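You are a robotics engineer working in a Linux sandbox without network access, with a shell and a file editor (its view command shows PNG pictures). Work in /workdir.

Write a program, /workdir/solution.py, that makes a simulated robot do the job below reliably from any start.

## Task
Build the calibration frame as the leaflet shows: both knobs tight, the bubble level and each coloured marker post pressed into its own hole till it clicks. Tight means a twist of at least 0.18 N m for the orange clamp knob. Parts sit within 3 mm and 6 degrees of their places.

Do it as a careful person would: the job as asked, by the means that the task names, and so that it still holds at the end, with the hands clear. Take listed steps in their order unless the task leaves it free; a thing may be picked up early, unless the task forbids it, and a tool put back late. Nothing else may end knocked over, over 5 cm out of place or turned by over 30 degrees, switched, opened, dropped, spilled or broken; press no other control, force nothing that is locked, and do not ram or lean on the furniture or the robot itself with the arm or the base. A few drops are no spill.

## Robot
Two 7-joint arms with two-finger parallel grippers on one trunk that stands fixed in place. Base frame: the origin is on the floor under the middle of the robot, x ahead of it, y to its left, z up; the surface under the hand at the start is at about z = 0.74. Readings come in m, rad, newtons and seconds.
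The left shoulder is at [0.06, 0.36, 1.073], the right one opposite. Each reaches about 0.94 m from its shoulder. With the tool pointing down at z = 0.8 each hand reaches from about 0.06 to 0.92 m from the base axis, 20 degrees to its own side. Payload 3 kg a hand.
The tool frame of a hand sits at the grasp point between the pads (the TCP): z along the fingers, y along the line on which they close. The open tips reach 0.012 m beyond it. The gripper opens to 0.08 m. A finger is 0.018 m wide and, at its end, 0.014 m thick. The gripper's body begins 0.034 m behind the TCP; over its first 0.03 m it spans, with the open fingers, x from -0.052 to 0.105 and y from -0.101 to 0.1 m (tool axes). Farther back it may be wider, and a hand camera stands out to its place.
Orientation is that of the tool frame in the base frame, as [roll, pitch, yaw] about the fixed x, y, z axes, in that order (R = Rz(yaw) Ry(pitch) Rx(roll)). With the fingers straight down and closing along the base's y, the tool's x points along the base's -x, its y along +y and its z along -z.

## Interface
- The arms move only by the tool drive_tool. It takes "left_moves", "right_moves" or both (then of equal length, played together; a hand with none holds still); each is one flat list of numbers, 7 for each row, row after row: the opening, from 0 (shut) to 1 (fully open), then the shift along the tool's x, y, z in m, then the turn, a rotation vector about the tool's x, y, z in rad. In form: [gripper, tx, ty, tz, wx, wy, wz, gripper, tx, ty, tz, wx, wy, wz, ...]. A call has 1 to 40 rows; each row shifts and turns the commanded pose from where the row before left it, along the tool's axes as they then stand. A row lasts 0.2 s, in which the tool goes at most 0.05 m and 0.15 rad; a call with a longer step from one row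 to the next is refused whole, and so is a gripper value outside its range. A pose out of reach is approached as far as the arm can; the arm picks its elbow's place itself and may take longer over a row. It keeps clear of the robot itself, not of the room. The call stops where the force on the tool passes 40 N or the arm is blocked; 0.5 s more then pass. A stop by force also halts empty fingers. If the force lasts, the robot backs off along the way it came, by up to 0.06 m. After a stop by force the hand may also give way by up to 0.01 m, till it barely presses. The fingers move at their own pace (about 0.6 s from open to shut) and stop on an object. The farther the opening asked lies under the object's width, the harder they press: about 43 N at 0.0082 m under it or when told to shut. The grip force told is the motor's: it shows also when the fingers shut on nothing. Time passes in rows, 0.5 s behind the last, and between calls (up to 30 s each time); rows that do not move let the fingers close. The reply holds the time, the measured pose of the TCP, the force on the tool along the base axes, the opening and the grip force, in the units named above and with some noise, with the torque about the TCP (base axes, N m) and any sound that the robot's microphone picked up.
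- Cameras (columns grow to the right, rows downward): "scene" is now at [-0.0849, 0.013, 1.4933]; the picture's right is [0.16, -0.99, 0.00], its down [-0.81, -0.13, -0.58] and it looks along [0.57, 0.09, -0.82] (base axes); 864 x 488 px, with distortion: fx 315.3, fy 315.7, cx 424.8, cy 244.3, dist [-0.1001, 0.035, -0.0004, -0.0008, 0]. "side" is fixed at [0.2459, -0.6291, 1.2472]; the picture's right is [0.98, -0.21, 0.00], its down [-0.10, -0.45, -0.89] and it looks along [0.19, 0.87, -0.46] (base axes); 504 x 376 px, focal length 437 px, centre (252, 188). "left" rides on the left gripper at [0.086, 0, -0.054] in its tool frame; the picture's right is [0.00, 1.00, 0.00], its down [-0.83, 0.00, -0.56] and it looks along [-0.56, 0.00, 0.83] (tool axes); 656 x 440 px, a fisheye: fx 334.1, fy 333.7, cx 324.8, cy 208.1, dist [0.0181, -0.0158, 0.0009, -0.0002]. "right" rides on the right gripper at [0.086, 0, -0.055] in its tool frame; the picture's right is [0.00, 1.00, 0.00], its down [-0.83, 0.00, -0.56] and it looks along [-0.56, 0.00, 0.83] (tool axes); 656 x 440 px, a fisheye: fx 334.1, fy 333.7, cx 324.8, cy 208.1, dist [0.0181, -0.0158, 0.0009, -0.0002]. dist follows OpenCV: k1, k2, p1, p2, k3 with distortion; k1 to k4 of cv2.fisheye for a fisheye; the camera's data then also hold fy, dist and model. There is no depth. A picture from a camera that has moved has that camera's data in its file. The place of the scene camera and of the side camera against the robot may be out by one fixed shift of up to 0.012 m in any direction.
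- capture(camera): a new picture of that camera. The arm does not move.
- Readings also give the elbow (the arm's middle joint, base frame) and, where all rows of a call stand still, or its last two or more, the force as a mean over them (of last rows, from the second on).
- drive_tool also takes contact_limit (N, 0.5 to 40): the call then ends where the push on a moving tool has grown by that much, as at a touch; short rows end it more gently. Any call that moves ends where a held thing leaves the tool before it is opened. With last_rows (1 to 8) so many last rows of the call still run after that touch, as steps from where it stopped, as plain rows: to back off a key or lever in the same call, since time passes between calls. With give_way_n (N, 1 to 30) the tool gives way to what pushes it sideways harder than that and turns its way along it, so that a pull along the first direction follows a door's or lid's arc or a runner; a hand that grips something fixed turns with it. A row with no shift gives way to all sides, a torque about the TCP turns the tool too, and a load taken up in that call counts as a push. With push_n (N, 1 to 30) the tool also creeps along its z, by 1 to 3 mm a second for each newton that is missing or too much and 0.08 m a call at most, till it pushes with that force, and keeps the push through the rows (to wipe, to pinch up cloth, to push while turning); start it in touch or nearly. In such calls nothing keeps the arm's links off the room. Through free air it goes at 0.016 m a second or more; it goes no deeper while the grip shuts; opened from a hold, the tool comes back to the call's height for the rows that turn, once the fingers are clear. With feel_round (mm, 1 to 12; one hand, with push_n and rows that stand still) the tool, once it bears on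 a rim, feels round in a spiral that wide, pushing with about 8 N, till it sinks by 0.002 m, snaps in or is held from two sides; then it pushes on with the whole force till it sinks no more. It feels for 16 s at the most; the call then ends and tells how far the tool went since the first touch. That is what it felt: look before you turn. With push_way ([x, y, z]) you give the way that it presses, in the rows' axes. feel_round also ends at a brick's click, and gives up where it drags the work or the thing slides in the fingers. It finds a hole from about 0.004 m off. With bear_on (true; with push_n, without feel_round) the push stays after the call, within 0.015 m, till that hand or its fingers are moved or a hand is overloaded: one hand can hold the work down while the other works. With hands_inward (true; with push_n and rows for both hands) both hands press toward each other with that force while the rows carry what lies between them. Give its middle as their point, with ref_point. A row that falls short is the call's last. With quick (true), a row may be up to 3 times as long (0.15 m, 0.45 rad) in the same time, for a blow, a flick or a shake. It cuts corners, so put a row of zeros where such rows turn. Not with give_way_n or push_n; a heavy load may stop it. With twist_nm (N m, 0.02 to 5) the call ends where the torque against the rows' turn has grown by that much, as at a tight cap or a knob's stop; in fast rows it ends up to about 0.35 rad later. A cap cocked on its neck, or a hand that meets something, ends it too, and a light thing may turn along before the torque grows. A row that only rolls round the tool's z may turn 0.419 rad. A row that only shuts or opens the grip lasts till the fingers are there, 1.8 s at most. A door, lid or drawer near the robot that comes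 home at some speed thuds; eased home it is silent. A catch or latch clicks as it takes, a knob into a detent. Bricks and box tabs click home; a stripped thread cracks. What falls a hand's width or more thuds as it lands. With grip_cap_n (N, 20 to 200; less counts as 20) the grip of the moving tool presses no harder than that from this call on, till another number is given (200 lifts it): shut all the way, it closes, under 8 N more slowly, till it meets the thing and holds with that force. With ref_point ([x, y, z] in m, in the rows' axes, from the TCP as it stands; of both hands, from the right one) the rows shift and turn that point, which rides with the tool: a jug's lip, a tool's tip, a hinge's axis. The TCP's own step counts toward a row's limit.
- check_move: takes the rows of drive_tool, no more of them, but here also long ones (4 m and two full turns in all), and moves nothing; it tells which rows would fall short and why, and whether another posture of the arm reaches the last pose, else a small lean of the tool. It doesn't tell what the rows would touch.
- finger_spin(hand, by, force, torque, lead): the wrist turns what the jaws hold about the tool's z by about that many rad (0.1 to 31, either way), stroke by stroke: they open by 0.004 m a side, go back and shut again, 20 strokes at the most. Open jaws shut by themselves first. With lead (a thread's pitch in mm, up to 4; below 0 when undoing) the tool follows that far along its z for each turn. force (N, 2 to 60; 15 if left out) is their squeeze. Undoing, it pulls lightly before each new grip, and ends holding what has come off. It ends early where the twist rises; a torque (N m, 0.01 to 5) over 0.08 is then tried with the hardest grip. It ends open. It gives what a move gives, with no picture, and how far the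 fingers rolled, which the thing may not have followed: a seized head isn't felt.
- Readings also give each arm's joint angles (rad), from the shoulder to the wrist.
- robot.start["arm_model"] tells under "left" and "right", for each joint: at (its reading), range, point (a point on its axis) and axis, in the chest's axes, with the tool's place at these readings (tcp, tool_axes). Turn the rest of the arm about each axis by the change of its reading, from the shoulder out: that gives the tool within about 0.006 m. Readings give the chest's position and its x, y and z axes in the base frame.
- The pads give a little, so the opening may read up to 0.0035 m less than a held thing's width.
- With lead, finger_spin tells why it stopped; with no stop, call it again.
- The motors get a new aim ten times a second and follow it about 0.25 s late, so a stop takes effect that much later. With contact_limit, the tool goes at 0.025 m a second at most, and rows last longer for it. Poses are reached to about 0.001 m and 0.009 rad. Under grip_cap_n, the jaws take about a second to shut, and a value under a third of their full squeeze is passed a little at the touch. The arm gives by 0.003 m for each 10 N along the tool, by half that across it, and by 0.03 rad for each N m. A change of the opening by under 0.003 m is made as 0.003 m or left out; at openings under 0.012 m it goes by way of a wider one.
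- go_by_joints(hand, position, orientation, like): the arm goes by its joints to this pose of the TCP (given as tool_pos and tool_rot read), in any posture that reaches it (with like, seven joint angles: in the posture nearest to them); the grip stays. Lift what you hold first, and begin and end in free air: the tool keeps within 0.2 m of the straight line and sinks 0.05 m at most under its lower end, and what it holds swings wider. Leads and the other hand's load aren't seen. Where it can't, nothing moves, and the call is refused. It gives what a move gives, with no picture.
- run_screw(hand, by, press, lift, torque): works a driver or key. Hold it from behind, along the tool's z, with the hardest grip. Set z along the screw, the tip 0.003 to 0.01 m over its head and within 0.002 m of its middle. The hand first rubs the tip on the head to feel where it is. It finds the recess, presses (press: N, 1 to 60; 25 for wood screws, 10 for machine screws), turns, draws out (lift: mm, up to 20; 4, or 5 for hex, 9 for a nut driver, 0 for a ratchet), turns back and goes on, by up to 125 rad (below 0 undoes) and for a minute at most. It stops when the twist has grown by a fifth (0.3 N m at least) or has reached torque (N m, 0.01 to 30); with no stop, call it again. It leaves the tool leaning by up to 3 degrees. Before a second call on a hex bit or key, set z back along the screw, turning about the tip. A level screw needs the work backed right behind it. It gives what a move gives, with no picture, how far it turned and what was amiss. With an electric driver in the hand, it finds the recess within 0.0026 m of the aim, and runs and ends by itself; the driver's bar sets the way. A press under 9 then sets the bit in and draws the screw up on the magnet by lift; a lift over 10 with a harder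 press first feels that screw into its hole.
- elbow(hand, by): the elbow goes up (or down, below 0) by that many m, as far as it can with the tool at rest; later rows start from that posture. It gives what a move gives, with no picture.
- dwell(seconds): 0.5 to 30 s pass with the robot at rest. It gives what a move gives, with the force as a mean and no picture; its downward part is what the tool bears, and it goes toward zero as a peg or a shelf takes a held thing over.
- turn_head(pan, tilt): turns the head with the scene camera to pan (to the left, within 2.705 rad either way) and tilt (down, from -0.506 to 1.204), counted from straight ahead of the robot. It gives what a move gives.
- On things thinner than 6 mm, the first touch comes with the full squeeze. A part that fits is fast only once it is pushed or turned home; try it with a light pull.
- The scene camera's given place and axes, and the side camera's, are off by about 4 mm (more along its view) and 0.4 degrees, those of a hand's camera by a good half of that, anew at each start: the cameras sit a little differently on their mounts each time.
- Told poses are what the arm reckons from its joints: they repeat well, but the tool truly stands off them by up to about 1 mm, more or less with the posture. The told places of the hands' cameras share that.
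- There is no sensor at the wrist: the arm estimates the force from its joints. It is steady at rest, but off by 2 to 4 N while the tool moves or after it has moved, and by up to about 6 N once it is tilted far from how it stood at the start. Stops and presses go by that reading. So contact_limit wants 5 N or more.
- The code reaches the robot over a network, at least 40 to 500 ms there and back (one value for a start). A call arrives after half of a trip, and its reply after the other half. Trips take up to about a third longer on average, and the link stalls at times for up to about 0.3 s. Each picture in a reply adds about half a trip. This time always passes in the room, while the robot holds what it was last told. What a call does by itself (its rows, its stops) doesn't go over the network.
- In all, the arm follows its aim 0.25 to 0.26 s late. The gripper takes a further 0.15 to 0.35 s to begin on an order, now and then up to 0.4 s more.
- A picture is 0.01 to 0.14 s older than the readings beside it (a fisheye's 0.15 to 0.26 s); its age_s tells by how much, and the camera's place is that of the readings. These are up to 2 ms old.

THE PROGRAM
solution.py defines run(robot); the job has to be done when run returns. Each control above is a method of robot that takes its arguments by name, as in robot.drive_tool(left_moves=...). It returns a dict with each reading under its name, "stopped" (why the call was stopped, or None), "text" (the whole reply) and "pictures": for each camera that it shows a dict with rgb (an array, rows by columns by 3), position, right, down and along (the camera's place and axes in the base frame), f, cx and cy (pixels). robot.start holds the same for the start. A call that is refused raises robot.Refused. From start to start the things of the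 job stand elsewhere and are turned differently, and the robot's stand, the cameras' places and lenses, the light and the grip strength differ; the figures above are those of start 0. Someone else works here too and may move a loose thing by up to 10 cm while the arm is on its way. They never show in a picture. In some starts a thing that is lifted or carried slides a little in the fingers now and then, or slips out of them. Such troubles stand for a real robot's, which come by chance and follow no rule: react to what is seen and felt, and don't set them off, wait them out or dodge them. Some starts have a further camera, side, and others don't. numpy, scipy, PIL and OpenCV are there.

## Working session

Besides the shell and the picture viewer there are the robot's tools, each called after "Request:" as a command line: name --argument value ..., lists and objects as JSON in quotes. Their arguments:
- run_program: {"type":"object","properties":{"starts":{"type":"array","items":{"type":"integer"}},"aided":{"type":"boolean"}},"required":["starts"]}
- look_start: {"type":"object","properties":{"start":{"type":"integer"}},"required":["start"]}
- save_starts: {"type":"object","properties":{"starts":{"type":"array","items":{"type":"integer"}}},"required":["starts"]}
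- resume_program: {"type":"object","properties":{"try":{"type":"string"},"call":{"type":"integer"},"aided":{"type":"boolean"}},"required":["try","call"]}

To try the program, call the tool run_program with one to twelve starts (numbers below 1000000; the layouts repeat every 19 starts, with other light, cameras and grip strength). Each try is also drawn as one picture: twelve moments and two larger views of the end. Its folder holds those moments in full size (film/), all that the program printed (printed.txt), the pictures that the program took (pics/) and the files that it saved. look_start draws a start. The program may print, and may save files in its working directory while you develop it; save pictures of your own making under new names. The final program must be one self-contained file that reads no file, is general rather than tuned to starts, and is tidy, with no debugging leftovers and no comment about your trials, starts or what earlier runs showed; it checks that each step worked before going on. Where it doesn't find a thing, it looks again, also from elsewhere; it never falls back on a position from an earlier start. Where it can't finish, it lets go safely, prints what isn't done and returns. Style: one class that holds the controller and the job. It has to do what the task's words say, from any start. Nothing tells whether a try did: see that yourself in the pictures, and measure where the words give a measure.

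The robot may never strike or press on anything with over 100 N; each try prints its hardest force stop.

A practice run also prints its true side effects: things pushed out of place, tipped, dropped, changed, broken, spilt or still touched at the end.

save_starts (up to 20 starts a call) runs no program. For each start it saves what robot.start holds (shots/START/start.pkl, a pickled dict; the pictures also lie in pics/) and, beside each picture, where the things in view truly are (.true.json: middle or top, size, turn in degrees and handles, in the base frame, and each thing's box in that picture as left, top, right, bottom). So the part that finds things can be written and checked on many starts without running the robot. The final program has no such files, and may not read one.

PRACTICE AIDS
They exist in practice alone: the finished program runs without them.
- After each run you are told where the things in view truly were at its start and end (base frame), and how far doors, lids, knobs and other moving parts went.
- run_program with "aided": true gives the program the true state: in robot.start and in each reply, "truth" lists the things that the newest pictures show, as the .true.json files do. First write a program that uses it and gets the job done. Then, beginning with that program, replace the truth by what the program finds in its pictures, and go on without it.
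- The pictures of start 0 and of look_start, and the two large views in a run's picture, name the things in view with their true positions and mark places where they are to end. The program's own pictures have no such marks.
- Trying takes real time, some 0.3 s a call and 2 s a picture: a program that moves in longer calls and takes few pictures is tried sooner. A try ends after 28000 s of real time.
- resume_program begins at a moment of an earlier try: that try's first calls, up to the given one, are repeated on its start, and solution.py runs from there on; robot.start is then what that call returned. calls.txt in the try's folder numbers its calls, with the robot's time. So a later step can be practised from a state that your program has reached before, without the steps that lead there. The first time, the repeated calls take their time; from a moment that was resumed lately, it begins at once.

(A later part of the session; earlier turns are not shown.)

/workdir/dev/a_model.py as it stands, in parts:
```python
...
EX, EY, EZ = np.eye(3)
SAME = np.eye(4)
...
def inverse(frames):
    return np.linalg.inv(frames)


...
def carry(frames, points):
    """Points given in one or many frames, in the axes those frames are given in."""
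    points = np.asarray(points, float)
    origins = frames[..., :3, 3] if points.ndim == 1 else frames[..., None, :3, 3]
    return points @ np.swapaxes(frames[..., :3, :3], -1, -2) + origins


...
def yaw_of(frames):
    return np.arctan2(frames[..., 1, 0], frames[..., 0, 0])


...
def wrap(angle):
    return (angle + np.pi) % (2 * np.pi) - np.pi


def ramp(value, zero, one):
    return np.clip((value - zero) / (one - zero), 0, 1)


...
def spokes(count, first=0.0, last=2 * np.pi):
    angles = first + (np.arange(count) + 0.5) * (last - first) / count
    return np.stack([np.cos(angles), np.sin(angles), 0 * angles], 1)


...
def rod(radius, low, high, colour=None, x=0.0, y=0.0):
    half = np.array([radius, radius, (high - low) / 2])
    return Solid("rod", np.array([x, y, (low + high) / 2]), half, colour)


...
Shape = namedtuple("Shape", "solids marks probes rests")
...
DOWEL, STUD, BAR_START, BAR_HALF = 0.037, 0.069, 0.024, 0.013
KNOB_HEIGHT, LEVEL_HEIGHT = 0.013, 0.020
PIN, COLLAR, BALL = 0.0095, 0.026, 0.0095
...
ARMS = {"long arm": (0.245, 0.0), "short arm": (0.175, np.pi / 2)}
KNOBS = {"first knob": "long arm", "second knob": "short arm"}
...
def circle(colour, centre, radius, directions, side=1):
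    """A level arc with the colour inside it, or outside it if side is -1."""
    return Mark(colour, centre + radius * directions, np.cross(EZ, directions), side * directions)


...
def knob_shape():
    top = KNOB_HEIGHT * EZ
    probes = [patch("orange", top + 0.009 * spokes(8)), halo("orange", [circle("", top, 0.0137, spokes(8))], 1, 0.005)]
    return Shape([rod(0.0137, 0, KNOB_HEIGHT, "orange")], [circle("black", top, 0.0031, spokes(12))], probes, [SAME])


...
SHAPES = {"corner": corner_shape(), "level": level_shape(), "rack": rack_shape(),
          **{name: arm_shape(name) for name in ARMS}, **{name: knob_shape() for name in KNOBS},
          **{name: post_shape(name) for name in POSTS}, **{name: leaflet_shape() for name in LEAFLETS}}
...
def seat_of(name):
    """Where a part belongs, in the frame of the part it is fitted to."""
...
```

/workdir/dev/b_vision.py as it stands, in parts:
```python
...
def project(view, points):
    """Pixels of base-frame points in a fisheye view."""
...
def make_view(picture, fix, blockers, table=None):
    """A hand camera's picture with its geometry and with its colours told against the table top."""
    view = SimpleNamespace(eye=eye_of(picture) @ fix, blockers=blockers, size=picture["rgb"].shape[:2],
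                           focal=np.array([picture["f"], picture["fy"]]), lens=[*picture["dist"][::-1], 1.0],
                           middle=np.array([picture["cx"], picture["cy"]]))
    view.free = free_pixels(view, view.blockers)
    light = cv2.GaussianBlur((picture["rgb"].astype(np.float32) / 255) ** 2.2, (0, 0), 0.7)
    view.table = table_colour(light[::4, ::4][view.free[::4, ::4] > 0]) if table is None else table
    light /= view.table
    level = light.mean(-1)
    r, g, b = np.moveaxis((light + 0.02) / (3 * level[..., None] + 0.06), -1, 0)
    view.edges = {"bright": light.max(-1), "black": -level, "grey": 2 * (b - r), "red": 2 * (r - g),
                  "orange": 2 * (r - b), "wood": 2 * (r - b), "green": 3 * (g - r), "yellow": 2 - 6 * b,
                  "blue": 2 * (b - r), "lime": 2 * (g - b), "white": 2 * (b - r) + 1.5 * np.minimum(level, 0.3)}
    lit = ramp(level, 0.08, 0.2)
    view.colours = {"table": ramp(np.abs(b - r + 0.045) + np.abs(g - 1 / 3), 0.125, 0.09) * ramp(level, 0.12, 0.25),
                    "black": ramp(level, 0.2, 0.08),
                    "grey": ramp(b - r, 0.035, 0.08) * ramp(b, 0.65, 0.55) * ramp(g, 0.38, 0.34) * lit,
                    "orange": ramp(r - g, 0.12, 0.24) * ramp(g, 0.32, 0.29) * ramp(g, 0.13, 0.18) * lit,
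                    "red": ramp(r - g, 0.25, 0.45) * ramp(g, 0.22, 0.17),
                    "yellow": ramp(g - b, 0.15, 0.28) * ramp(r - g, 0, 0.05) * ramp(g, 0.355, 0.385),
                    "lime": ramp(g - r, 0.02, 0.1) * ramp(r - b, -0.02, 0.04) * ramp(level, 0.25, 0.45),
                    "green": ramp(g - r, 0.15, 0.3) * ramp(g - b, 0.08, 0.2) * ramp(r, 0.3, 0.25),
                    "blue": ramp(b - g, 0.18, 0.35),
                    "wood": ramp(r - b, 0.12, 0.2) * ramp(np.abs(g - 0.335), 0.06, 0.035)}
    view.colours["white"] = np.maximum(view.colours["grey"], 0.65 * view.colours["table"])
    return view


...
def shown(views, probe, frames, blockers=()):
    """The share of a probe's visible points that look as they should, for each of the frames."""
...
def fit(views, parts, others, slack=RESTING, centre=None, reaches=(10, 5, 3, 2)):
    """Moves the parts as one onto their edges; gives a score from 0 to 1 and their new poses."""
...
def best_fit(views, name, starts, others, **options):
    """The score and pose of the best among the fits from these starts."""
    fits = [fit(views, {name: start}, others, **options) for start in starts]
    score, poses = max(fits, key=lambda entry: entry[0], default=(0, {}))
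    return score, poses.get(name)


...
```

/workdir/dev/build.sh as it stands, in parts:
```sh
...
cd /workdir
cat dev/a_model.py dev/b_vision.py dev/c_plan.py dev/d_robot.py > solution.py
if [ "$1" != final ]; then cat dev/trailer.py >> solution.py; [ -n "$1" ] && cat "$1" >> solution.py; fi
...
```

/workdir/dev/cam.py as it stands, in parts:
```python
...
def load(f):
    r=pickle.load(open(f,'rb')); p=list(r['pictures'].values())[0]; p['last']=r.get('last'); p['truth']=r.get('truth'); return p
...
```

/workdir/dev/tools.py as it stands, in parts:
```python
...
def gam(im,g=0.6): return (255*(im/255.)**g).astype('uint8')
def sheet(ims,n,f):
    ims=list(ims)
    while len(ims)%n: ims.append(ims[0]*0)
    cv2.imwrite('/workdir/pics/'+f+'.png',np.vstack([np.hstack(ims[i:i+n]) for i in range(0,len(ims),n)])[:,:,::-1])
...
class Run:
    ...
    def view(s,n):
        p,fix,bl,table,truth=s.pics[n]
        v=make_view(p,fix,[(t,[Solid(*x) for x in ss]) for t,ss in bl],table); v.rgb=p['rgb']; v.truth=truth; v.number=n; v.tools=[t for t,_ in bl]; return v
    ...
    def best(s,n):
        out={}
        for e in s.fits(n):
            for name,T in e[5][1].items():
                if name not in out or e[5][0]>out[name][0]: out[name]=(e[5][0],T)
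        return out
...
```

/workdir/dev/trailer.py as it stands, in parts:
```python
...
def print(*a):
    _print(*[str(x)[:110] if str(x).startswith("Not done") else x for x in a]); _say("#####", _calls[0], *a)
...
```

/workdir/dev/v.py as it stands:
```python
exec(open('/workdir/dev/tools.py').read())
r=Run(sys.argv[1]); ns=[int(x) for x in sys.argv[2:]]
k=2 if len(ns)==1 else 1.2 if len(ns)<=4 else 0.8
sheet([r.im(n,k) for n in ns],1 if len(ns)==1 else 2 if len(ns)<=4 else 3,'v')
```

```bash
cd /workdir; cat runs/022_start4/log.txt | cut -c1-170 | sed -n 8,150p
```

```text
      fit p11 corner 0.86 [1.2, -0.7, -0.1] [0.0, -0.0, 0.6]
59 127s take(long arm,plan(0.5 left left w0.026))
      fit p12 long a 0.66 [-0.2, -1.0, 0.1] [-0.0, 0.0, -0.0]
64   lower(left,0.7667,0.0050) -> -0.0004  z=26.3 F=[-0.2, -1.3, 0.1] o=39.9 g=0.1
66  close_on(left,<[763.7, 280.5, 766.7] y4 t0>,.) -> None  z=26.4 F=[-0.3, -1.3, -0.1] o=25.5 g=41.0
67 140s fit_held(long arm)
      fit p13 long a 0.54 [0.9, -0.3, 0.2] [0.2, 0.0, -0.0]
      fit p13 long a 0.54 [0.9, -0.5, 4.1] [0.0, 0.0, -0.0]
      fit p13 long a 0.28 [-0.1, 0.9, -0.2] [3.3, 0.0, -0.4]
71  measure_load(.) -> 0.0015 
      fit p13 corner 0.80 [-0.7, -0.1, -0.0] [0.0, 0.0, 0.1]
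76  lower(left,0.7657) -> 0.0007  z=26.4 F=[-1.2, 1.0, 1.0] o=25.5 g=40.6
78 158s  confirm(long arm,left)
      fit p14 corner+long a 0.69 [0.2, -0.1, 0.0] [0.1, -0.0, -0.1]
      fit p14 long a 0.68 [-0.0, 0.0, 0.0] [0.0, 0.0, 0.1]
80 159s take(short arm,plan(0.3 left left w0.026))
      fit p15 short  0.81 [0.5, 0.3, -0.0] [-0.0, 0.0, -0.1]
88   lower(left,0.7667,0.0050) -> -0.0010  z=25.7 F=[-0.3, -0.6, 1.1] o=39.5 g=0.0
90  close_on(left,<[656.3, 398.0, 766.7] y-149 t0>,.) -> None  z=25.9 F=[-0.5, -0.8, 0.6] o=25.8 g=40.5
91 177s fit_held(short arm)
      fit p16 short  0.72 [0.0, -1.1, 1.1] [0.0, 0.2, 0.1]
      fit p16 short  0.72 [0.0, -1.1, 5.0] [-0.0, 0.1, 0.1]
      fit p16 short  0.72 [0.1, -1.1, 8.9] [-0.0, -0.1, 0.1]
95  measure_load(.) -> 0.0022 
      fit p16 corner+long a 0.81 [0.7, -0.5, 0.1] [-0.0, 0.0, -0.2]
101  lower(left,0.7650) -> 0.0012  z=26.2 F=[-4.6, 0.2, 2.8] o=25.8 g=40.7
103 199s  confirm(short arm,left)
      fit p17 corner+long a+short  0.81 [-0.8, 0.1, 0.1] [-0.0, 0.1, 0.2]
      fit p17 short  0.73 [-0.0, 0.1, -0.0] [0.0, 0.0, -0.2]
105 201s take(first knob,plan(0.0 right right w0.0274))
      fit p18 first  0.87 [-0.5, -1.2, -0.0] [0.0, 0.0, 0.0]
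115   lower(right,0.7546,0.0050) -> 0.0004  z=15.0 F=[0.7, 1.0, 0.2] o=41.0 g=0.0
117  close_on(right,<[605.9, -97.2, 754.6] y-105 t0>,.) -> None  z=14.9 F=[0.5, 0.6, -0.7] o=26.2 g=41.1
118 226s fit_held(first knob)
      fit p19 first  0.54 [0.2, -0.1, -1.5] [-0.7, -0.4, 0.0]
      fit p19 first  0.53 [-0.1, 0.5, 1.9] [-0.1, -0.1, 0.0]
      fit p19 first  0.25 [0.2, -0.2, -1.0] [0.0, 0.0, -0.0]
123  measure_load(.) -> 0.0021 
      fit p19 corner+long a+short  0.77 [-0.5, 1.0, -0.9] [-0.0, 0.1, -0.0]
127  lower(right,0.7843) -> 0.0024  z=46.7 F=[-1.6, -0.9, 4.9] o=26.2 g=40.8
  tw 0.03 0.03 0.06 0.03 0.02 0.01 0.09 0.01
154 282s  confirm(first knob,right)
      fit p20 corner+long a+short  0.81 [-0.1, -0.6, -0.2] [-0.0, -0.1, 0.1]
      fit p20 first  0.77 [0.1, 0.4, 4.3] [0.0, -0.0, -0.0]
156 283s take(second knob,plan(0.3 right right w0.0274))
      fit p21 second 0.87 [-0.1, -1.7, -0.0] [-0.0, 0.0, -0.0]
164   lower(right,0.7545,0.0050) -> -0.0010  z=13.5 F=[0.8, -0.4, -0.2] o=41.4 g=0.1
166  close_on(right,<[548.3, -212.2, 754.5] y-90 t0>,.) -> None  z=13.8 F=[0.4, -0.3, -1.1] o=27.0 g=40.9
167 298s fit_held(second knob)
      fit p22 second 0.49 [0.3, 0.4, -0.1] [-0.5, -0.3, 0.0]
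      fit p22 second 0.51 [-0.1, 1.0, 3.4] [0.1, 0.0, -0.0]
      fit p22 second 0.22 [-0.1, 0.0, 0.5] [-0.0, -0.0, 0.0]
172  measure_load(.) -> 0.0009 
      fit p22 corner+long a+short  0.76 [0.3, 0.4, -0.1] [-0.1, -0.0, 0.1]
178  lower(right,0.7823) -> 0.0075  z=49.8 F=[0.5, -0.4, -1.0] o=27.0 g=41.0
   ! 179 ['the right tool went since the first touch: [-0.0006, -0.0012, -0.0044]', 'stopped in row 10 (right hand): it sank and bears again, or is held from two sides']
180  lower(right,0.7823) -> 0.0032  z=45.5 F=[1.1, 0.4, 0.0] o=27.0 g=41.0
  tw 0.01 0.04 0.01 0.03 0.06 0.01 0.03 0.01
207 364s  confirm(second knob,right)
      fit p23 corner+long a+short  0.76 [-0.3, 0.2, -0.3] [-0.1, -0.0, 0.0]
      fit p23 second 0.75 [-0.2, 0.3, 3.7] [-0.0, 0.0, -0.0]
209 365s tighten()
      fit p24 corner+long a+short  0.51 [0.7, 0.3, 0.2] [0.1, -0.1, -0.4]
      fit p24 corner+long a+short  0.51 [-4.5, -2.6, 0.2] [0.1, -0.1, -0.4]
      fit p24 corner+long a+short  0.51 [0.7, -5.6, 0.2] [0.1, -0.1, -0.4]
      fit p24 corner+long a+short  0.51 [5.9, -2.6, 0.2] [0.1, -0.1, -0.4]
      fit p24 corner+long a+short  0.51 [5.9, 3.3, 0.2] [0.1, -0.1, -0.4]
      fit p24 corner+long a+short  0.51 [0.7, 6.2, 0.2] [0.1, -0.1, -0.4]
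      fit p24 corner+long a+short  0.51 [-4.5, 3.3, 0.2] [0.1, -0.1, -0.4]
217   lower(right,0.7690,0.0050) -> 0.0001  z=29.1 F=[-0.8, 0.6, -0.1] o=41.0 g=0.1
219  close_on(right,<[517.5, -156.6, 769.0] y-89 t25>,.) -> None  z=29.2 F=[0.0, 0.4, -0.2] o=25.8 g=41.5
      fit p25 corner+long a+short  0.83 [0.3, -0.7, 0.4] [0.0, 0.0, 0.4]
227   lower(left,0.7798,0.0050) -> 0.0005  z=40.3 F=[0.9, -0.3, 0.2] o=41.8 g=0.1
229  close_on(left,<[516.8, 4.9, 779.8] y121 t0>,.) -> None  z=39.5 F=[-0.1, -0.6, 0.3] o=26.2 g=41.3
  tw 0.04 0.05 0.05 0.04 0.02 0.02 0.01 0.01 0.09 0.04 0.01 0.02 0.02 0.06 0.05 0.02 0.01 0.04 0.00 0.02 0.03 0.00 0.06 0.00 0.01 0.02 0.02 0.10 0.20 0.36 0.33
324 548s  confirm(first knob,left)
      fit p26 corner+long a+short  0.85 [0.7, -0.7, -0.0] [0.1, 0.0, -0.2]
      fit p26 first  0.87 [-1.0, 0.4, 1.1] [-0.0, -0.0, 0.0]
      fit p27 corner+long a+short  0.79 [0.1, 0.3, 0.0] [-0.1, 0.1, -0.2]
335   lower(left,0.7796,0.0050) -> -0.0000  z=39.6 F=[0.2, 0.5, 0.6] o=41.4 g=0.0
337  close_on(left,<[585.8, 74.2, 779.6] y135 t0>,.) -> None  z=39.6 F=[-1.2, -1.5, 0.5] o=26.2 g=40.9
  tw 0.00 0.03 0.01 0.02 0.02 0.02 0.03 0.01 0.02 0.03 0.02 0.02 0.01 0.01 0.02 0.02 0.02 0.01 0.03 0.02 0.02 0.01 0.03 0.00 0.03 0.01 0.02 0.08 0.18 0.32 0.17 0.32 0.17 
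447 742s  confirm(second knob,left)
      fit p28 corner+long a+short  0.80 [1.8, -0.1, 0.0] [0.1, 0.0, -0.4]
      fit p28 second 0.83 [-0.5, 0.6, 0.7] [0.0, -0.0, -0.0]
453 752s take(level,plan(2.9 left left w0.026))
      fit p29 level 0.87 [1.5, -0.6, 0.0] [-0.0, 0.0, -0.0]
462   lower(left,0.7653,0.0050) -> 0.0002  z=25.5 F=[-0.1, -0.2, 0.5] o=39.9 g=0.1
463  close_on(left,<[757.7, 18.1, 765.3] y105 t0>,.) -> None  z=25.3 F=[-0.1, -0.3, 0.2] o=24.7 g=40.5
464 772s fit_held(level)
      fit p30 level 0.02 [0.5, 0.5, 0.8] [-0.5, -0.1, 0.0]
      fit p30 level 0.02 [0.7, -0.1, 4.3] [-0.5, -0.1, 0.0]
      fit p30 level 0.01 [-0.2, 0.3, -1.0] [0.4, 0.1, -0.0]
##### 469 Setback: the level is not held as it should be.
469 778s free_hands()
471 781s  set_aside(level)
471 781s   take(level,plan(2.3 left left w0.026))
471 781s   put_down(<[520.0, 180.0, 740.0] y0 t0>)
475    lower(left,0.7652) -> 0.0003  z=25.5 F=[-0.4, 0.6, 1.3] o=24.7 g=41.2
      fit p31 level 0.87 [0.9, -0.3, 0.0] [0.0, 0.0, 0.0]
479 792s survey()
514 858s take(level,plan(1.5 left left w0.026))
      fit p42 level 0.87 [1.1, 0.1, 0.0] [-0.0, 0.0, 0.0]
522   lower(left,0.7653,0.0050) -> -0.0001  z=25.2 F=[-0.7, 0.7, 1.6] o=39.5 g=0.0
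524  close_on(left,<[521.2, 179.6, 765.3] y120 t0>,.) -> None  z=25.1 F=[0.4, 0.5, 0.6] o=24.7 g=41.1
525 884s fit_held(level)
      fit p43 level 0.02 [0.4, 0.7, 0.5] [-0.2, -0.1, 0.0]
      fit p43 level 0.02 [0.6, -0.0, 3.9] [-0.5, -0.2, 0.0]
      fit p43 level 0.01 [-0.1, 0.4, -1.1] [0.5, 0.1, 0.0]
##### 530 Setback: the level is not held as it should be.
530 889s free_hands()
532 892s  set_aside(level)
532 892s   take(level,plan(1.7 left left w0.026))
532 892s   put_down(<[520.0, 180.0, 740.0] y0 t0>)
538    lower(left,0.7652) -> 0.0003  z=25.5 F=[-0.9, 0.2, 1.0] o=24.7 g=41.0
      fit p44 level 0.87 [0.8, 1.1, 0.0] [-0.0, 0.0, -0.0]
542 905s survey()
577 966s take(level,plan(1.5 left left w0.026))
      fit p55 level 0.87 [0.9, -0.1, 0.0] [-0.0, 0.0, 0.0]
585   lower(left,0.7653,0.0050) -> -0.0002  z=25.1 F=[0.4, 0.1, 1.0] o=39.5 g=0.0
587  close_on(left,<[521.0, 180.8, 765.3] y120 t0>,.) -> None  z=24.9 F=[0.5, 0.1, 0.5] o=24.7 g=40.8
588 993s fit_held(level)
      fit p56 level 0.02 [0.4, 0.5, 0.6] [-0.3, -0.1, -0.0]
      fit p56 level 0.02 [0.7, -0.1, 4.2] [-0.4, -0.1, -0.0]
      fit p56 level 0.01 [-0.1, 0.4, -1.1] [0.5, 0.1, 0.0]
##### 593 Setback: the level is not held as it should be.
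593 998s give_up()
595  lower(left,0.7550,0.0050) -> 0.0252  z=40.2 F=[-0.4, 0.2, 1.0] o=24.7 g=41.1
597 1005s  free_hands()
##### 602 Not done: the level is not fitted; the green post is not fitted; the red post is not fitted; the yellow post is not fitted; the blue post is not fitted; the whi
```

```bash
cd /workdir; for s in 1 2 5; do echo == $s; grep -E "tw |####|!|fit_held|measure_load|lower.*0.7[89]" runs/022_start$s/log.txt | cut -c1-250; done; python dev/v.py 022_start4 19 30 24 26
```

```text
== 1
68 123s fit_held(long arm)
72  measure_load(.) -> 0.0023 
93 153s fit_held(short arm)
97  measure_load(.) -> 0.0023 
119 189s fit_held(first knob)
##### 124 Setback: the first knob is not held as it should be.
181 293s fit_held(first knob)
186  measure_load(.) -> 0.0010 
192  lower(right,0.7836) -> 0.0025  z=46.1 F=[-0.4, -0.2, 0.8] o=26.5 g=32.0
  tw 0.02 0.00 0.02 0.10 0.01 0.06 0.01 0.03
231 355s fit_held(second knob)
236  measure_load(.) -> 0.0013 
242  lower(right,0.7828) -> 0.0034  z=46.2 F=[1.4, 0.5, 0.7] o=26.5 g=32.0
  tw 0.01 0.04 0.02 0.03 0.04 0.10 0.07 0.06
289   lower(left,0.7815,0.0050) -> -0.0000  z=41.5 F=[0.3, 1.1, 1.1] o=41.6 g=0.0
  tw 0.02 0.01 0.04 0.10 0.02 0.03 0.01 0.01 0.13 0.11 0.04 0.03 0.02 0.00 0.05 0.02 0.04 0.02 0.02 0.01 0.02 0.01 0.04 0.19 0.03 0.03 0.01 0.03 0.19 0.22 0.45 0.31
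399   lower(left,0.7818,0.0050) -> -0.0008  z=41.0 F=[-0.8, 0.0, 1.9] o=41.5 g=0.0
  tw 0.19 0.03 0.04 0.02 0.16 0.02 0.08 0.11 0.01 0.18 0.02 0.11 0.01 0.02 0.01 0.03 0.29 0.02 0.09 0.01 0.09 0.17 0.01 0.04 0.15 0.07 0.05 0.12 0.09 0.22 0.12 0.06 0.29 0.45
525 763s fit_held(level)
##### 530 Setback: the level is not held as it should be.
##### 577 Setback: the corner is not to be seen.
##### 579 Not done: the long arm is not fitted; the short arm is not fitted; the first knob is not fitted; the second knob is not fitted; the level is not fitted; the green post is not fitted; the red post is not fitted; the yellow post is not fitted
== 2
69 128s fit_held(long arm)
73  measure_load(.) -> 0.0017 
93 156s fit_held(short arm)
97  measure_load(.) -> 0.0013 
116 185s fit_held(first knob)
121  measure_load(.) -> 0.0001 
127  lower(left,0.7844) -> 0.0025  z=46.9 F=[0.4, -1.1, 1.0] o=27.2 g=21.1
  tw 0.03 0.01 0.08 0.04 0.05 0.01 0.02 0.06
168 247s fit_held(second knob)
172  measure_load(.) -> 0.0004 
178  lower(left,0.7841) -> 0.0024  z=46.5 F=[-1.0, 1.1, 3.1] o=27.0 g=20.7
  tw 0.03 0.07 0.04 0.09 0.02 0.02 0.01 0.00
225   lower(right,0.7806,0.0050) -> -0.0008  z=39.8 F=[0.0, 1.6, 1.9] o=41.0 g=0.0
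  tw 0.00 0.01 0.05 0.05 0.02 0.05 0.01 0.00 0.01 0.04 0.02 0.01 0.03 0.07 0.04 0.02 0.03 0.01 0.02 0.00 0.00 0.02 0.01 0.05 0.02 0.01 0.01 0.12 0.04 0.07 0.20 0.25 0.27
338   lower(right,0.7803,0.0050) -> 0.0002  z=40.5 F=[-1.0, 1.9, 1.7] o=41.0 g=0.1
  tw 0.02 0.01 0.04 0.11 0.03 0.02 0.08 0.04 0.03 0.03 0.02 0.04 0.02 0.03 0.05 0.03 0.02 0.03 0.02 0.02 0.06 0.04 0.00 0.02 0.00 0.06 0.02 0.21 0.15 0.23 0.18 0.10 0.16 0.23 0.25 0.26
487 698s fit_held(level)
##### 492 Setback: the level is not held as it should be.
##### 540 Setback: the first knob is not to be seen.
##### 577 Setback: the corner is not to be seen.
##### 579 Not done: the long arm is not fitted; the short arm is not fitted; the first knob is not fitted; the second knob is not fitted; the level is not fitted; the green post is not fitted; the red post is not fitted; the yellow post is not fitted
== 5
67 143s fit_held(long arm)
71  measure_load(.) -> 0.0091 
90 176s fit_held(short arm)
94  measure_load(.) -> 0.0009 
117 213s fit_held(first knob)
122  measure_load(.) -> 0.0007 
126  lower(left,0.7834) -> 0.0073  z=50.7 F=[-1.0, 1.1, -0.4] o=26.6 g=30.5
   ! 127 ['the left tool went since the first touch: [-0.0026, -0.0014, -0.0041]', 'stopped in row 10 (left hand): it sank and bears again, or is held from two sides']
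128  lower(left,0.7834) -> 0.0026  z=46.0 F=[-1.5, -2.4, 0.9] o=26.6 g=30.1
  tw 0.11 0.10 0.11 0.06 0.17 0.07 0.09 0.12
195 334s fit_held(second knob)
200  measure_load(.) -> 0.0013 
206  lower(left,0.7828) -> 0.0027  z=45.5 F=[-2.0, -1.5, 1.0] o=26.6 g=30.1
  tw 0.04 0.01 0.03 0.04 0.02 0.04 0.05 0.05
255   lower(left,0.7801,0.0050) -> -0.0006  z=39.5 F=[-1.6, -1.3, 1.0] o=41.4 g=0.0
  tw 0.01 0.03 0.06 0.10 0.04 0.07 0.09 0.02 0.08 0.04 0.06 0.12 0.03 0.02 0.01 0.01 0.02 0.02 0.03 0.02 0.01 0.01 0.02 0.10 0.10 0.08 0.06 0.02 0.28 0.22 0.28 0.49
365   lower(left,0.7801,0.0050) -> 0.0000  z=40.1 F=[-2.0, -0.2, 1.9] o=41.8 g=0.1
  tw 0.03 0.08 0.04 0.05 0.00 0.03 0.03 0.08 0.03 0.10 0.01 0.01 0.01 0.02 0.02 0.03 0.04 0.02 0.01 0.02 0.02 0.03 0.02 0.03 0.03 0.02 0.09 0.11 0.04 0.08 0.12 0.02 0.00 0.18 0.07 0.19 0.20 0.37 0.16 0.18 0.26 0.16 0.29 0.37
521 831s fit_held(level)
##### 526 Setback: the level is not held as it should be.
584 941s fit_held(level)
##### 589 Setback: the level is not held as it should be.
##### 637 Setback: the corner is not to be seen.
##### 639 Not done: the long arm is not fitted; the short arm is not fitted; the first knob is not fitted; the second knob is not fitted; the level is not fitted; the green post is not fitted; the red post is not fitted; the yellow post is not fitted
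```

View /workdir/pics/v.png

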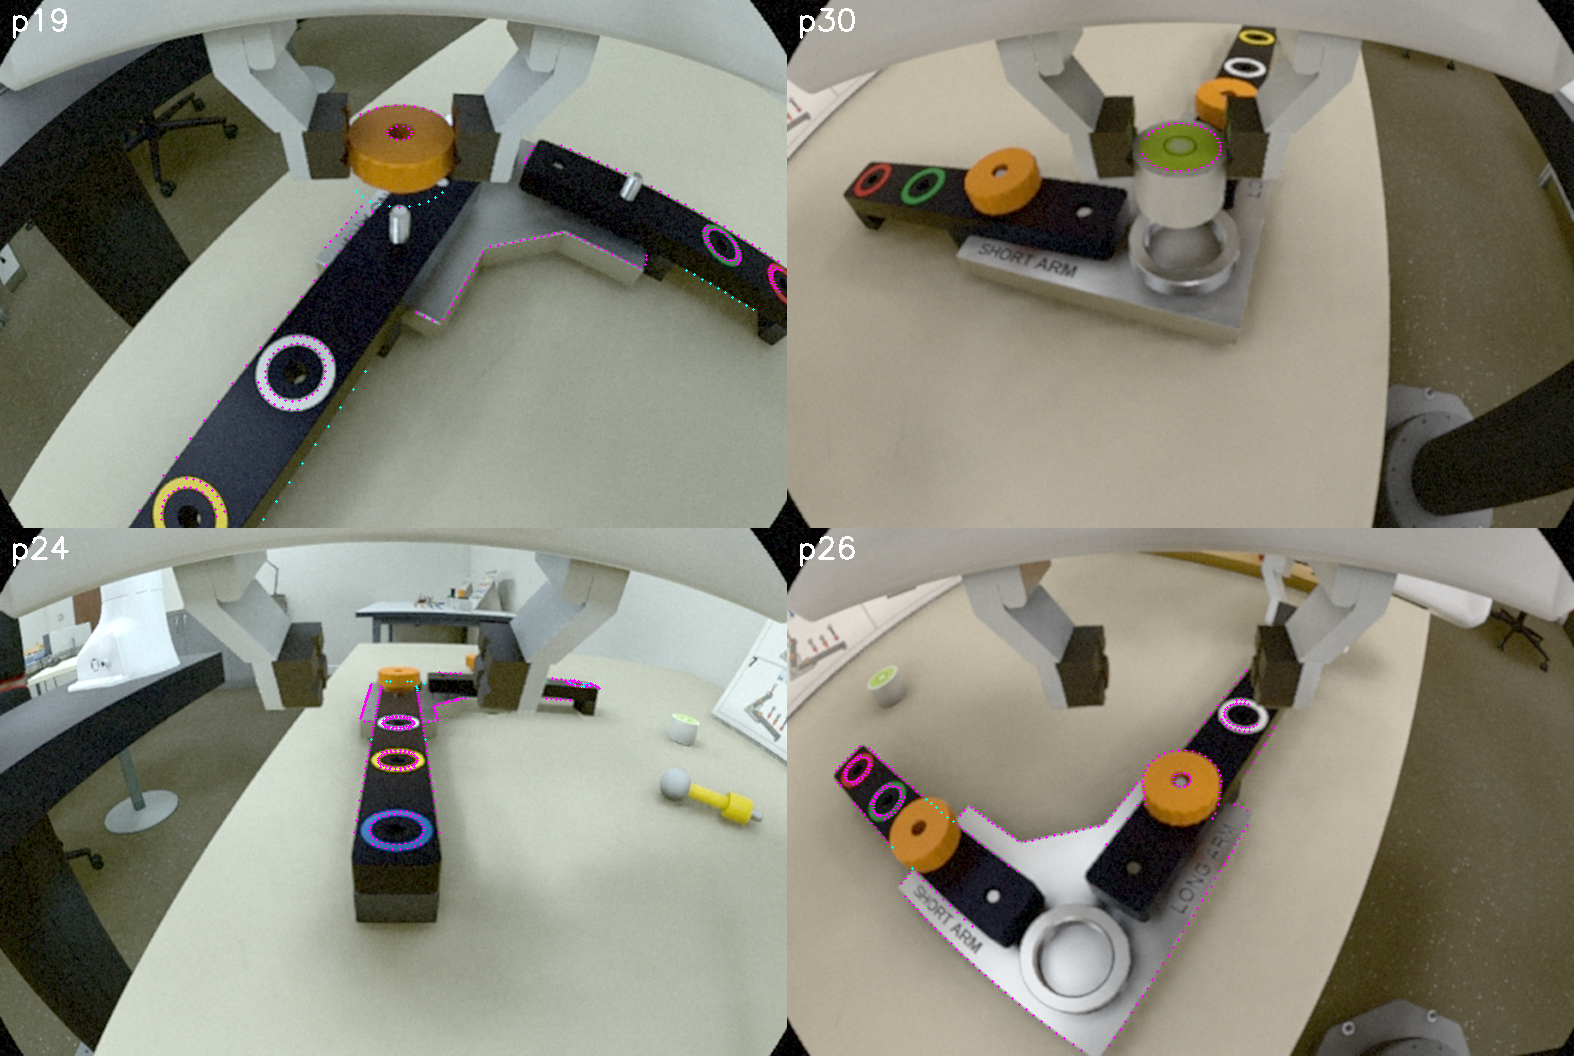

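```bash
cd /workdir; cat > dev/t10.py <<'EOF'
exec(open('/workdir/dev/tools.py').read())
def crop(v,pt,w=70,k=4):
    u=project(v,pt).round().astype(int); im=np.pad(gam(v.rgb),((w,w),(w,w),(0,0)))[u[1]:u[1]+2*w,u[0]:u[0]+2*w]
    return np.ascontiguousarray(cv2.resize(im,None,fx=k,fy=k,interpolation=cv2.INTER_CUBIC)[::-1,::-1])
ims=[]
for s in (1,2,4,5):
    r=Run('022_start%d'%s)
    for e in r.events:
        name=list(e[1])[0]
        if 'centre' in e[4] and (name=='level' or name in KNOBS) and e[0][0] not in [x[0] for x in ims if x[1]==s]:
            v=r.view(e[0][0]); T=e[5][1][name]
            pr=SHAPES[name].probes[0]; px=project(v,carry(T,pr.points[:,0])).round().astype(int)
            light=(v.rgb[px[:,1],px[:,0]]/255.)**2.2/v.table; lv_=light.mean(-1); c=(light+0.02)/(3*lv_[:,None]+0.06)
            print(s,e[0],name,'%.2f'%e[5][0],'level',lv_.mean().round(2),c.mean(0).round(2),[round(float(shown([v],p,T[None])[0]),2) for p in SHAPES[name].probes])
            ims.append((e[0][0],s,crop(v,carry(T,0.008*EZ),70,2)))
r=Run('022_start4'); v=r.view(24)
sheet([x[2] for x in ims[:14]]+[crop(v,carry(r.best(24)['long arm'][1],(0.069,0,0.036)),28,5)],5,'v')
EOF
python dev/t10.py; python - <<'EOF'
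import pickle,numpy as np
for s in (1,2,5):
    st=pickle.load(open('/workdir/runs/022_start%d/states.pkl'%s,'rb')); out=[]
    for a,b in zip(st,st[1:]):
        for h in ('left','right'):
            m=a[2].get(h+'_moves')
            if m and len(m)==28 and m[0]==0 and m[-1]>0.1:
                out.append('%.2f/%.2f'%(a[3][h+'_ft_torque'][2],b[3][h+'_ft_torque'][2]))
    print(s,' '.join(out[-42:]))
EOF
```

```text
1 [19] first knob 0.16 level 0.11 [0.68 0.24 0.08] [0.22, 0.9]
1 [32] first knob 0.24 level 0.12 [0.68 0.24 0.08] [0.33, 0.9]
1 [35] second knob 0.32 level 0.13 [0.7  0.23 0.07] [0.47, 0.9]
1 [43] level 0.02 level 0.15 [0.34 0.62 0.04] [0.03, 0.89]
2 [19] first knob 0.48 level 0.16 [0.76 0.2  0.04] [0.6, 0.88]
2 [22] second knob 0.21 level 0.11 [0.74 0.21 0.05] [0.29, 0.9]
2 [32] level 0.03 level 0.16 [0.35 0.6  0.04] [0.03, 0.87]
4 [19] first knob 0.54 level 0.21 [0.74 0.22 0.04] [0.79, 0.84]
4 [22] second knob 0.49 level 0.18 [0.75 0.21 0.04] [0.71, 0.88]
4 [30] level 0.02 level 0.18 [0.35 0.61 0.04] [0.03, 0.9]
4 [43] level 0.02 level 0.18 [0.34 0.62 0.04] [0.03, 0.9]
4 [56] level 0.02 level 0.18 [0.34 0.62 0.04] [0.03, 0.91]
5 [19] first knob 0.50 level 0.19 [0.77 0.2  0.03] [0.75, 0.84]
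5 [24] second knob 0.71 level 0.3 [0.78 0.2  0.02] [0.92, 0.84]
5 [32] level 0.04 level 0.19 [0.35 0.6  0.05] [0.05, 0.87]
5 [45] level 0.11 level 0.2 [0.34 0.61 0.04] [0.13, 0.87]
1 -0.16/-0.13 -0.26/-0.23 -0.01/-0.02 -0.17/-0.14 0.14/-0.05 0.05/-0.17 0.19/-0.26 0.06/-0.25 -0.05/-0.24 -0.30/-0.27 -0.22/-0.26 -0.28/-0.30 0.02/-0.14 -0.22/-0.24 -0.38/-0.30 -0.12/-0.23 -0.16/-0.17 -0.03/-0.21 -0.02/0.00 0.03/-0.08 0.02/0.03 -0.16/-0.14 -0.13/-0.12 -0.14/-0.17 -0.35/-0.06 -0.16/-0.18 -0.24/-0.15 -0.09/-0.10 -0.07/0.02 -0.10/-0.27 -0.14/-0.13 -0.20/-0.24 -0.06/-0.21 -0.11/-0.18 -0.26/-0.21 -0.01/-0.13 -0.18/-0.09 -0.09/-0.31 -0.32/-0.20 -0.02/-0.08 0.08/-0.21 0.39/-0.06
2 0.14/0.02 -0.06/-0.02 0.09/0.02 -0.09/-0.29 0.15/-0.10 0.15/-0.12 -0.10/-0.08 -0.14/-0.15 -0.14/-0.10 -0.03/0.08 0.05/0.08 0.09/0.11 0.01/-0.07 0.02/-0.02 0.03/0.00 -0.01/0.02 0.02/0.04 -0.06/-0.10 -0.10/-0.12 -0.02/0.01 -0.11/-0.06 -0.08/-0.05 0.02/0.04 0.01/-0.02 0.00/0.02 -0.06/-0.04 0.00/0.06 -0.04/-0.08 -0.03/-0.03 -0.10/-0.12 0.01/0.01 0.05/0.11 -0.06/-0.04 0.22/0.01 0.08/-0.07 0.16/-0.07 0.24/0.06 0.26/0.16 0.14/-0.02 0.08/-0.15 0.27/0.02 0.24/-0.02
5 -0.08/-0.04 0.06/0.01 0.01/0.01 0.09/0.06 0.20/0.17 -0.05/0.03 0.08/0.11 0.03/0.13 0.04/0.05 -0.03/-0.04 0.02/0.01 0.06/0.04 -0.02/0.00 0.03/0.06 0.04/0.00 0.01/0.03 -0.05/-0.04 0.03/0.05 0.07/0.05 -0.05/-0.08 -0.01/0.01 0.08/0.11 -0.02/0.01 -0.07/-0.05 0.00/0.09 0.14/0.03 0.12/0.16 0.05/-0.03 0.20/0.08 0.14/0.16 0.00/0.00 0.19/0.01 0.15/0.08 0.22/0.03 0.28/0.08 0.50/0.13 0.14/-0.02 0.19/0.01 0.38/0.12 0.20/0.04 0.24/-0.05 0.42/0.05
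```

View /workdir/pics/v.png

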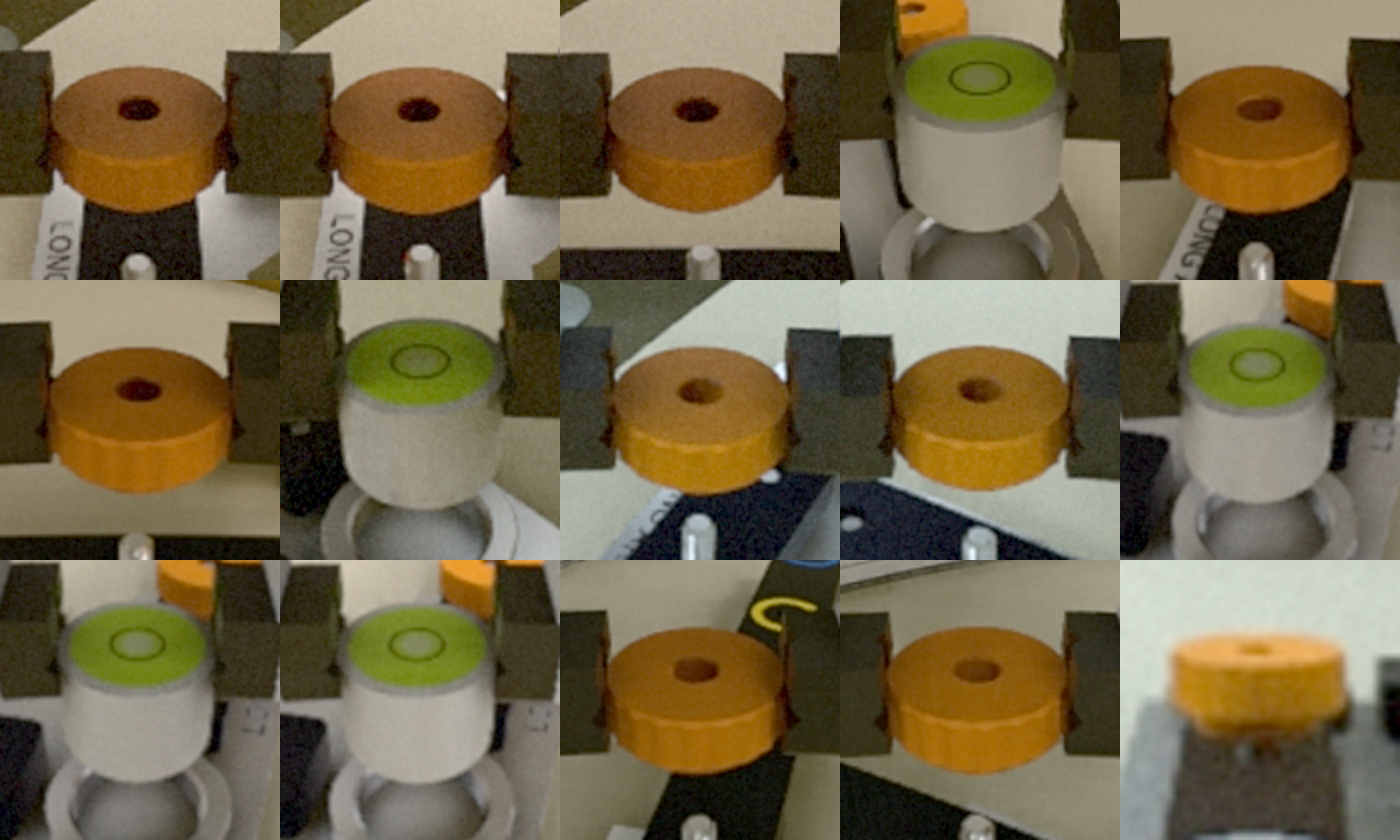

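```bash
cd /workdir; cat > dev/t11.py <<'EOF'
exec(open('/workdir/dev/tools.py').read())
for s in (1,2,4,5):
    r=Run('022_start%d'%s); last=None
    for n,p in enumerate(r.pics):
        t=p[4]
        if n<18: continue
        c=[x for x in t if 'corner' in x['name']]; ks=[x for x in t if 'knob' in x['name'] and x['centre'][2]>0.765]
        row=[(x['centre'],x['yaw']) for x in ks]+[x['yaw'] for x in c]
        if len(ks) and row!=last and n<45: print(s,n,row)
        last=row
    if s==1: print(ks[:1] or r.pics[34][4][:1])
EOF
python dev/t11.py | cut -c1-330; grep -rhoE "g=[0-9.]+|finger_force: [0-9.]+" runs/*/printed.txt | sort | uniq -c | sort -k2 | awk '{print $NF}' | tr '\n' ' ' | cut -c1-600; nproc
```

```text
1 19 [([0.504, 0.033, 0.803], 138.0), -60.0]
1 32 [([0.504, 0.031, 0.801], 133.0), -60.0]
1 33 [([0.505, 0.031, 0.777], 13.0), -60.0]
1 35 [([0.505, 0.031, 0.777], 13.0), ([0.528, 0.125, 0.8], 137.0), -60.0]
1 36 [([0.505, 0.031, 0.777], 13.0), ([0.53, 0.125, 0.777], 14.0), -60.0]
1 39 [([0.504, 0.03, 0.772], 69.0), ([0.531, 0.124, 0.777], 13.0), -61.0]
1 41 [([0.504, 0.03, 0.772], 70.0), ([0.53, 0.124, 0.772], 100.0), -61.0]
[{'name': 'orange clamp knob', 'centre': [0.504, 0.03, 0.772], 'size': [0.028, 0.028, 0.013], 'yaw': 70.0, 'tilt': 0, 'foot_top_z': [0.766, 0.779]}]
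2 19 [([0.601, 0.03, 0.802], 168.0), 120.0]
2 20 [([0.601, 0.03, 0.777], 47.0), 120.0]
2 22 [([0.575, -0.064, 0.803], 82.0), ([0.601, 0.03, 0.777], 47.0), 120.0]
2 23 [([0.575, -0.064, 0.777], -44.0), ([0.601, 0.03, 0.777], 47.0), 120.0]
2 26 [([0.574, -0.063, 0.777], -45.0), ([0.601, 0.031, 0.772], 107.0), 119.0]
2 28 [([0.575, -0.063, 0.772], 49.0), ([0.602, 0.031, 0.772], 107.0), 119.0]
4 19 [([0.516, 0.004, 0.801], -47.0), -90.0]
4 20 [([0.516, 0.005, 0.777], -165.0), -89.0]
4 22 [([0.583, 0.076, 0.802], 125.0), ([0.516, 0.005, 0.777], -165.0), -89.0]
4 23 [([0.584, 0.075, 0.777], 5.0), ([0.516, 0.005, 0.777], -166.0), -89.0]
4 26 [([0.585, 0.074, 0.777], 5.0), ([0.517, 0.005, 0.772], -125.0), -90.0]
4 28 [([0.587, 0.074, 0.772], 82.0), ([0.518, 0.005, 0.772], -125.0), -90.0]
5 19 [([0.566, 0.134, 0.802], -28.0), -60.0]
5 20 [([0.562, 0.133, 0.777], -151.0), -62.0]
5 24 [([0.59, 0.227, 0.803], 46.0), ([0.562, 0.133, 0.777], -151.0), -62.0]
5 25 [([0.59, 0.227, 0.777], -76.0), ([0.562, 0.134, 0.777], -151.0), -61.0]
5 28 [([0.59, 0.228, 0.777], -75.0), ([0.564, 0.134, 0.772], -105.0), -60.0]
5 30 [([0.591, 0.228, 0.772], 5.0), ([0.565, 0.134, 0.772], -105.0), -61.0]
0.0 0.1 32.8 32.9 33.2 33.3 g=0.0 g=0.1 g=30.4 g=30.5 g=30.7 g=30.8 g=31.0 g=31.2 g=32.8 g=32.9 g=33.2 g=33.3 g=33.4 g=42.5 g=42.6 g=42.7 g=42.8 g=42.9 g=43.0 g=43.1 g=43.2 g=43.3 g=43.4 g=43.5 
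2
```

```bash
cd /workdir; python - <<'EOF'
p='dev/a_model.py'; s=open(p).read()
s=s.replace('''    return Shape([rod(0.0137, 0, KNOB_HEIGHT, "orange")], [circle("black", top, 0.0031, spokes(12))], probes, [SAME])''',
'''    solids = [rod(0.0137, HUB, KNOB_HEIGHT, "orange"), rod(0.009, 0, HUB)]
    return Shape(solids, [circle("black", top, 0.0031, spokes(12))], probes, [SAME])''')
s=s.replace("KNOB_HEIGHT, LEVEL_HEIGHT = 0.013, 0.020","HUB, KNOB_HEIGHT, LEVEL_HEIGHT = 0.004, 0.013, 0.020")
open(p,'w').write(s)
p='dev/b_vision.py'; s=open(p).read()
s=s.replace("ramp(g, 0.13, 0.18) * lit,","ramp(g, 0.13, 0.18) * ramp(level, 0.03, 0.07),")
s=s.replace("ramp(r - b, -0.02, 0.04) * ramp(level, 0.25, 0.45),","ramp(r - b, -0.02, 0.04) * ramp(level + 2 * np.maximum(g - r - 0.1, 0), 0.25, 0.45),")
open(p,'w').write(s)
EOF
cat > dev/t12.py <<'EOF'
exec(open('/workdir/dev/tools.py').read())
for s in (1,2,4,5):
    r=Run('022_start%d'%s); seen=set()
    for e in r.events:
        n=e[0][0]
        if len(e[1])==3 and n not in seen:
            seen.add(n); v=r.view(n); P=e[2]|e[5][1]; out={}
            for name in e[1]:
                sc,T=best_fit([v],name,[P[name]],P); out[name]=(sc,T)
            c=out['corner'][1]
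            print(s,n,'corner %.2f'%out['corner'][0],*['%s %.2f d=%.2f %s'%(a[:5],out[a][0],np.degrees(wrap(yaw_of(out[a][1])-yaw_of(c)-ARMS[a][1])),(1000*carry(inverse(c@seat_of(a))@out[a][1],(0.053,0,0))-(53,0,0)).round(1)[:2]) for a in ARMS])
        name=list(e[1])[0]
        if (name in KNOBS or name=='level') and 'centre' in e[4] and (n,0) not in seen:
            seen.add((n,0)); v=r.view(n); sc,P=fit([v],e[1],e[2],*e[3],**e[4]); print('      ',name,n,'%.2f'%sc,(1000*(P[name]-e[1][name])[:3,3]).round(1))
EOF
python dev/t12.py
```

```text
1 17 corner 0.72 long  0.67 d=0.45 [ 1.2 -0.7] short 0.70 d=-0.14 [-0.2 -0.6]
       first knob 19 0.81 [-0.4  0.1 -0.8]
       first knob 32 0.82 [-0.4 -0.  -0.6]
1 32 corner 0.61 long  0.49 d=0.63 [-0.3  0. ] short 0.72 d=0.40 [-0.6  0.5]
1 33 corner 0.67 long  0.53 d=0.55 [-0.3 -0.3] short 0.75 d=0.27 [-0.1  0. ]
       second knob 35 0.83 [-0.8  0.1 -0.7]
1 35 corner 0.41 long  0.16 d=0.62 [-3.3 -0.2] short 0.74 d=0.04 [-0.1 -0.1]
1 36 corner 0.43 long  0.07 d=0.44 [ 0.2 -0.1] short 0.68 d=0.00 [-0.1 -0.1]
1 37 corner 0.65 long  0.52 d=0.44 [-1.2 -0.5] short 0.47 d=0.31 [0.3 2.3]
1 38 corner 0.68 long  0.50 d=0.22 [ 1.1 -0.5] short 0.63 d=0.16 [ 0.6 -0.2]
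1 39 corner 0.76 long  0.57 d=1.65 [ 0.6 -0.2] short 0.74 d=1.75 [-0.4 -0. ]
1 40 corner 0.39 long  0.30 d=5.58 [ 1.  -6.3] short 0.77 d=1.49 [-1.  -0.7]
1 41 corner 0.39 long  0.28 d=5.51 [ 1.  -6.5] short 0.73 d=1.07 [-1.1 -0.6]
       level 43 0.81 [-0.6 -0.2  2.5]
2 17 corner 0.72 long  0.80 d=0.17 [ 0.3 -0.7] short 0.71 d=-0.06 [-0.2 -0.2]
       first knob 19 0.78 [-0.  -0.6 -0. ]
2 19 corner 0.33 long  0.55 d=3.92 [-0.5 -4.3] short 0.79 d=0.40 [0.3 0.9]
2 20 corner 0.61 long  0.55 d=0.04 [-1.1  0.5] short 0.80 d=0.41 [0.1 0.9]
       second knob 22 0.80 [-0.1 -0.5  0.1]
2 22 corner 0.59 long  0.29 d=0.19 [-3.2  0.2] short 0.81 d=0.35 [-0.4  0.3]
2 23 corner 0.65 long  0.11 d=0.15 [0.  0.1] short 0.74 d=0.28 [-0.2  0.1]
2 24 corner 0.41 long  0.55 d=0.22 [-3.6  0.3] short 0.48 d=0.53 [-0.2  3.9]
2 25 corner 0.60 long  0.64 d=-0.28 [-0.4  0.3] short 0.56 d=0.06 [ 0.1 -0.2]
2 26 corner 0.62 long  0.63 d=0.96 [-0.2  0.6] short 0.57 d=1.15 [-0.3  0.4]
2 27 corner 0.53 long  0.65 d=0.84 [ 0.5 -0.3] short 0.66 d=1.02 [-1.  -0.4]
2 28 corner 0.53 long  0.65 d=0.88 [ 0.6 -0.5] short 0.68 d=0.59 [-0.4 -0.4]
       level 32 0.73 [ 0.7 -0.2  0.1]
4 17 corner 0.80 long  0.78 d=0.24 [ 0.1 -0.7] short 0.73 d=0.05 [-0.8  0.4]
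       first knob 19 0.70 [ 0.2  0.1 -1.6]
4 19 corner 0.27 long  0.50 d=0.32 [-0.9 -0.5] short 0.77 d=0.22 [-0.6  1.1]
4 20 corner 0.55 long  0.59 d=-0.56 [-1.  -0.1] short 0.81 d=-0.33 [-0.   0.8]
       second knob 22 0.77 [-0.   0.6  0.1]
4 22 corner 0.64 long  0.41 d=-0.44 [-0.9 -0.2] short 0.76 d=-0.26 [-0.3  1. ]
4 23 corner 0.62 long  0.37 d=-0.42 [-0.7 -0.3] short 0.77 d=-0.31 [-0.6  0.9]
4 24 corner 0.39 long  0.53 d=0.49 [-2.6 -0.4] short 0.48 d=0.29 [-1.2  5.3]
4 25 corner 0.83 long  0.42 d=0.01 [0.4 0.2] short 0.76 d=0.09 [-0.1  0.2]
4 26 corner 0.85 long  0.51 d=-0.04 [-0.1 -0.1] short 0.76 d=0.39 [-0.3 -0. ]
4 27 corner 0.79 long  0.67 d=-0.04 [0. 0.] short 0.61 d=0.41 [-0.3 -0.3]
4 28 corner 0.80 long  0.68 d=-0.04 [-0.2  0.1] short 0.64 d=1.92 [-0.2 -0.1]
       level 30 0.83 [0.5 0.4 0.8]
       level 43 0.83 [0.4 0.7 0.5]
       level 56 0.83 [0.4 0.4 0.6]
5 17 corner 0.69 long  0.65 d=0.15 [ 0.3 -0.8] short 0.71 d=-0.00 [-0.3 -0.2]
       first knob 19 0.77 [ 0.1 -0.6  0.6]
5 19 corner 0.75 long  0.56 d=0.31 [ 0.1 -0.2] short 0.74 d=0.30 [ 0.1 -0.2]
5 20 corner 0.79 long  0.64 d=1.79 [0.5 0.1] short 0.75 d=1.78 [-0.5  0. ]
       second knob 24 0.78 [ 0.9 -0.1  0.8]
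5 24 corner 0.55 long  0.60 d=1.81 [ 1.2 -0.4] short 0.75 d=1.70 [-0.9 -0.4]
5 25 corner 0.70 long  0.65 d=1.42 [ 1.2 -0.4] short 0.73 d=1.14 [-1.  -0.2]
5 26 corner 0.63 long  0.55 d=1.42 [-3.5 -0. ] short 0.46 d=1.01 [-2.8  0.3]
5 27 corner 0.78 long  0.54 d=1.63 [1.1 0.3] short 0.66 d=1.18 [-0.   0.1]
5 28 corner 0.82 long  0.59 d=0.43 [ 0.4 -0.1] short 0.66 d=0.35 [-0.1 -0.1]
5 29 corner 0.81 long  0.60 d=0.36 [ 0.5 -0.9] short 0.74 d=0.16 [-0.5 -0.6]
5 30 corner 0.82 long  0.60 d=0.36 [ 0.5 -0.8] short 0.73 d=0.23 [-0.4 -0.6]
       level 32 0.75 [-0.2  0.6  1.2]
       level 45 0.74 [-0.2  0.5  0.2]
```

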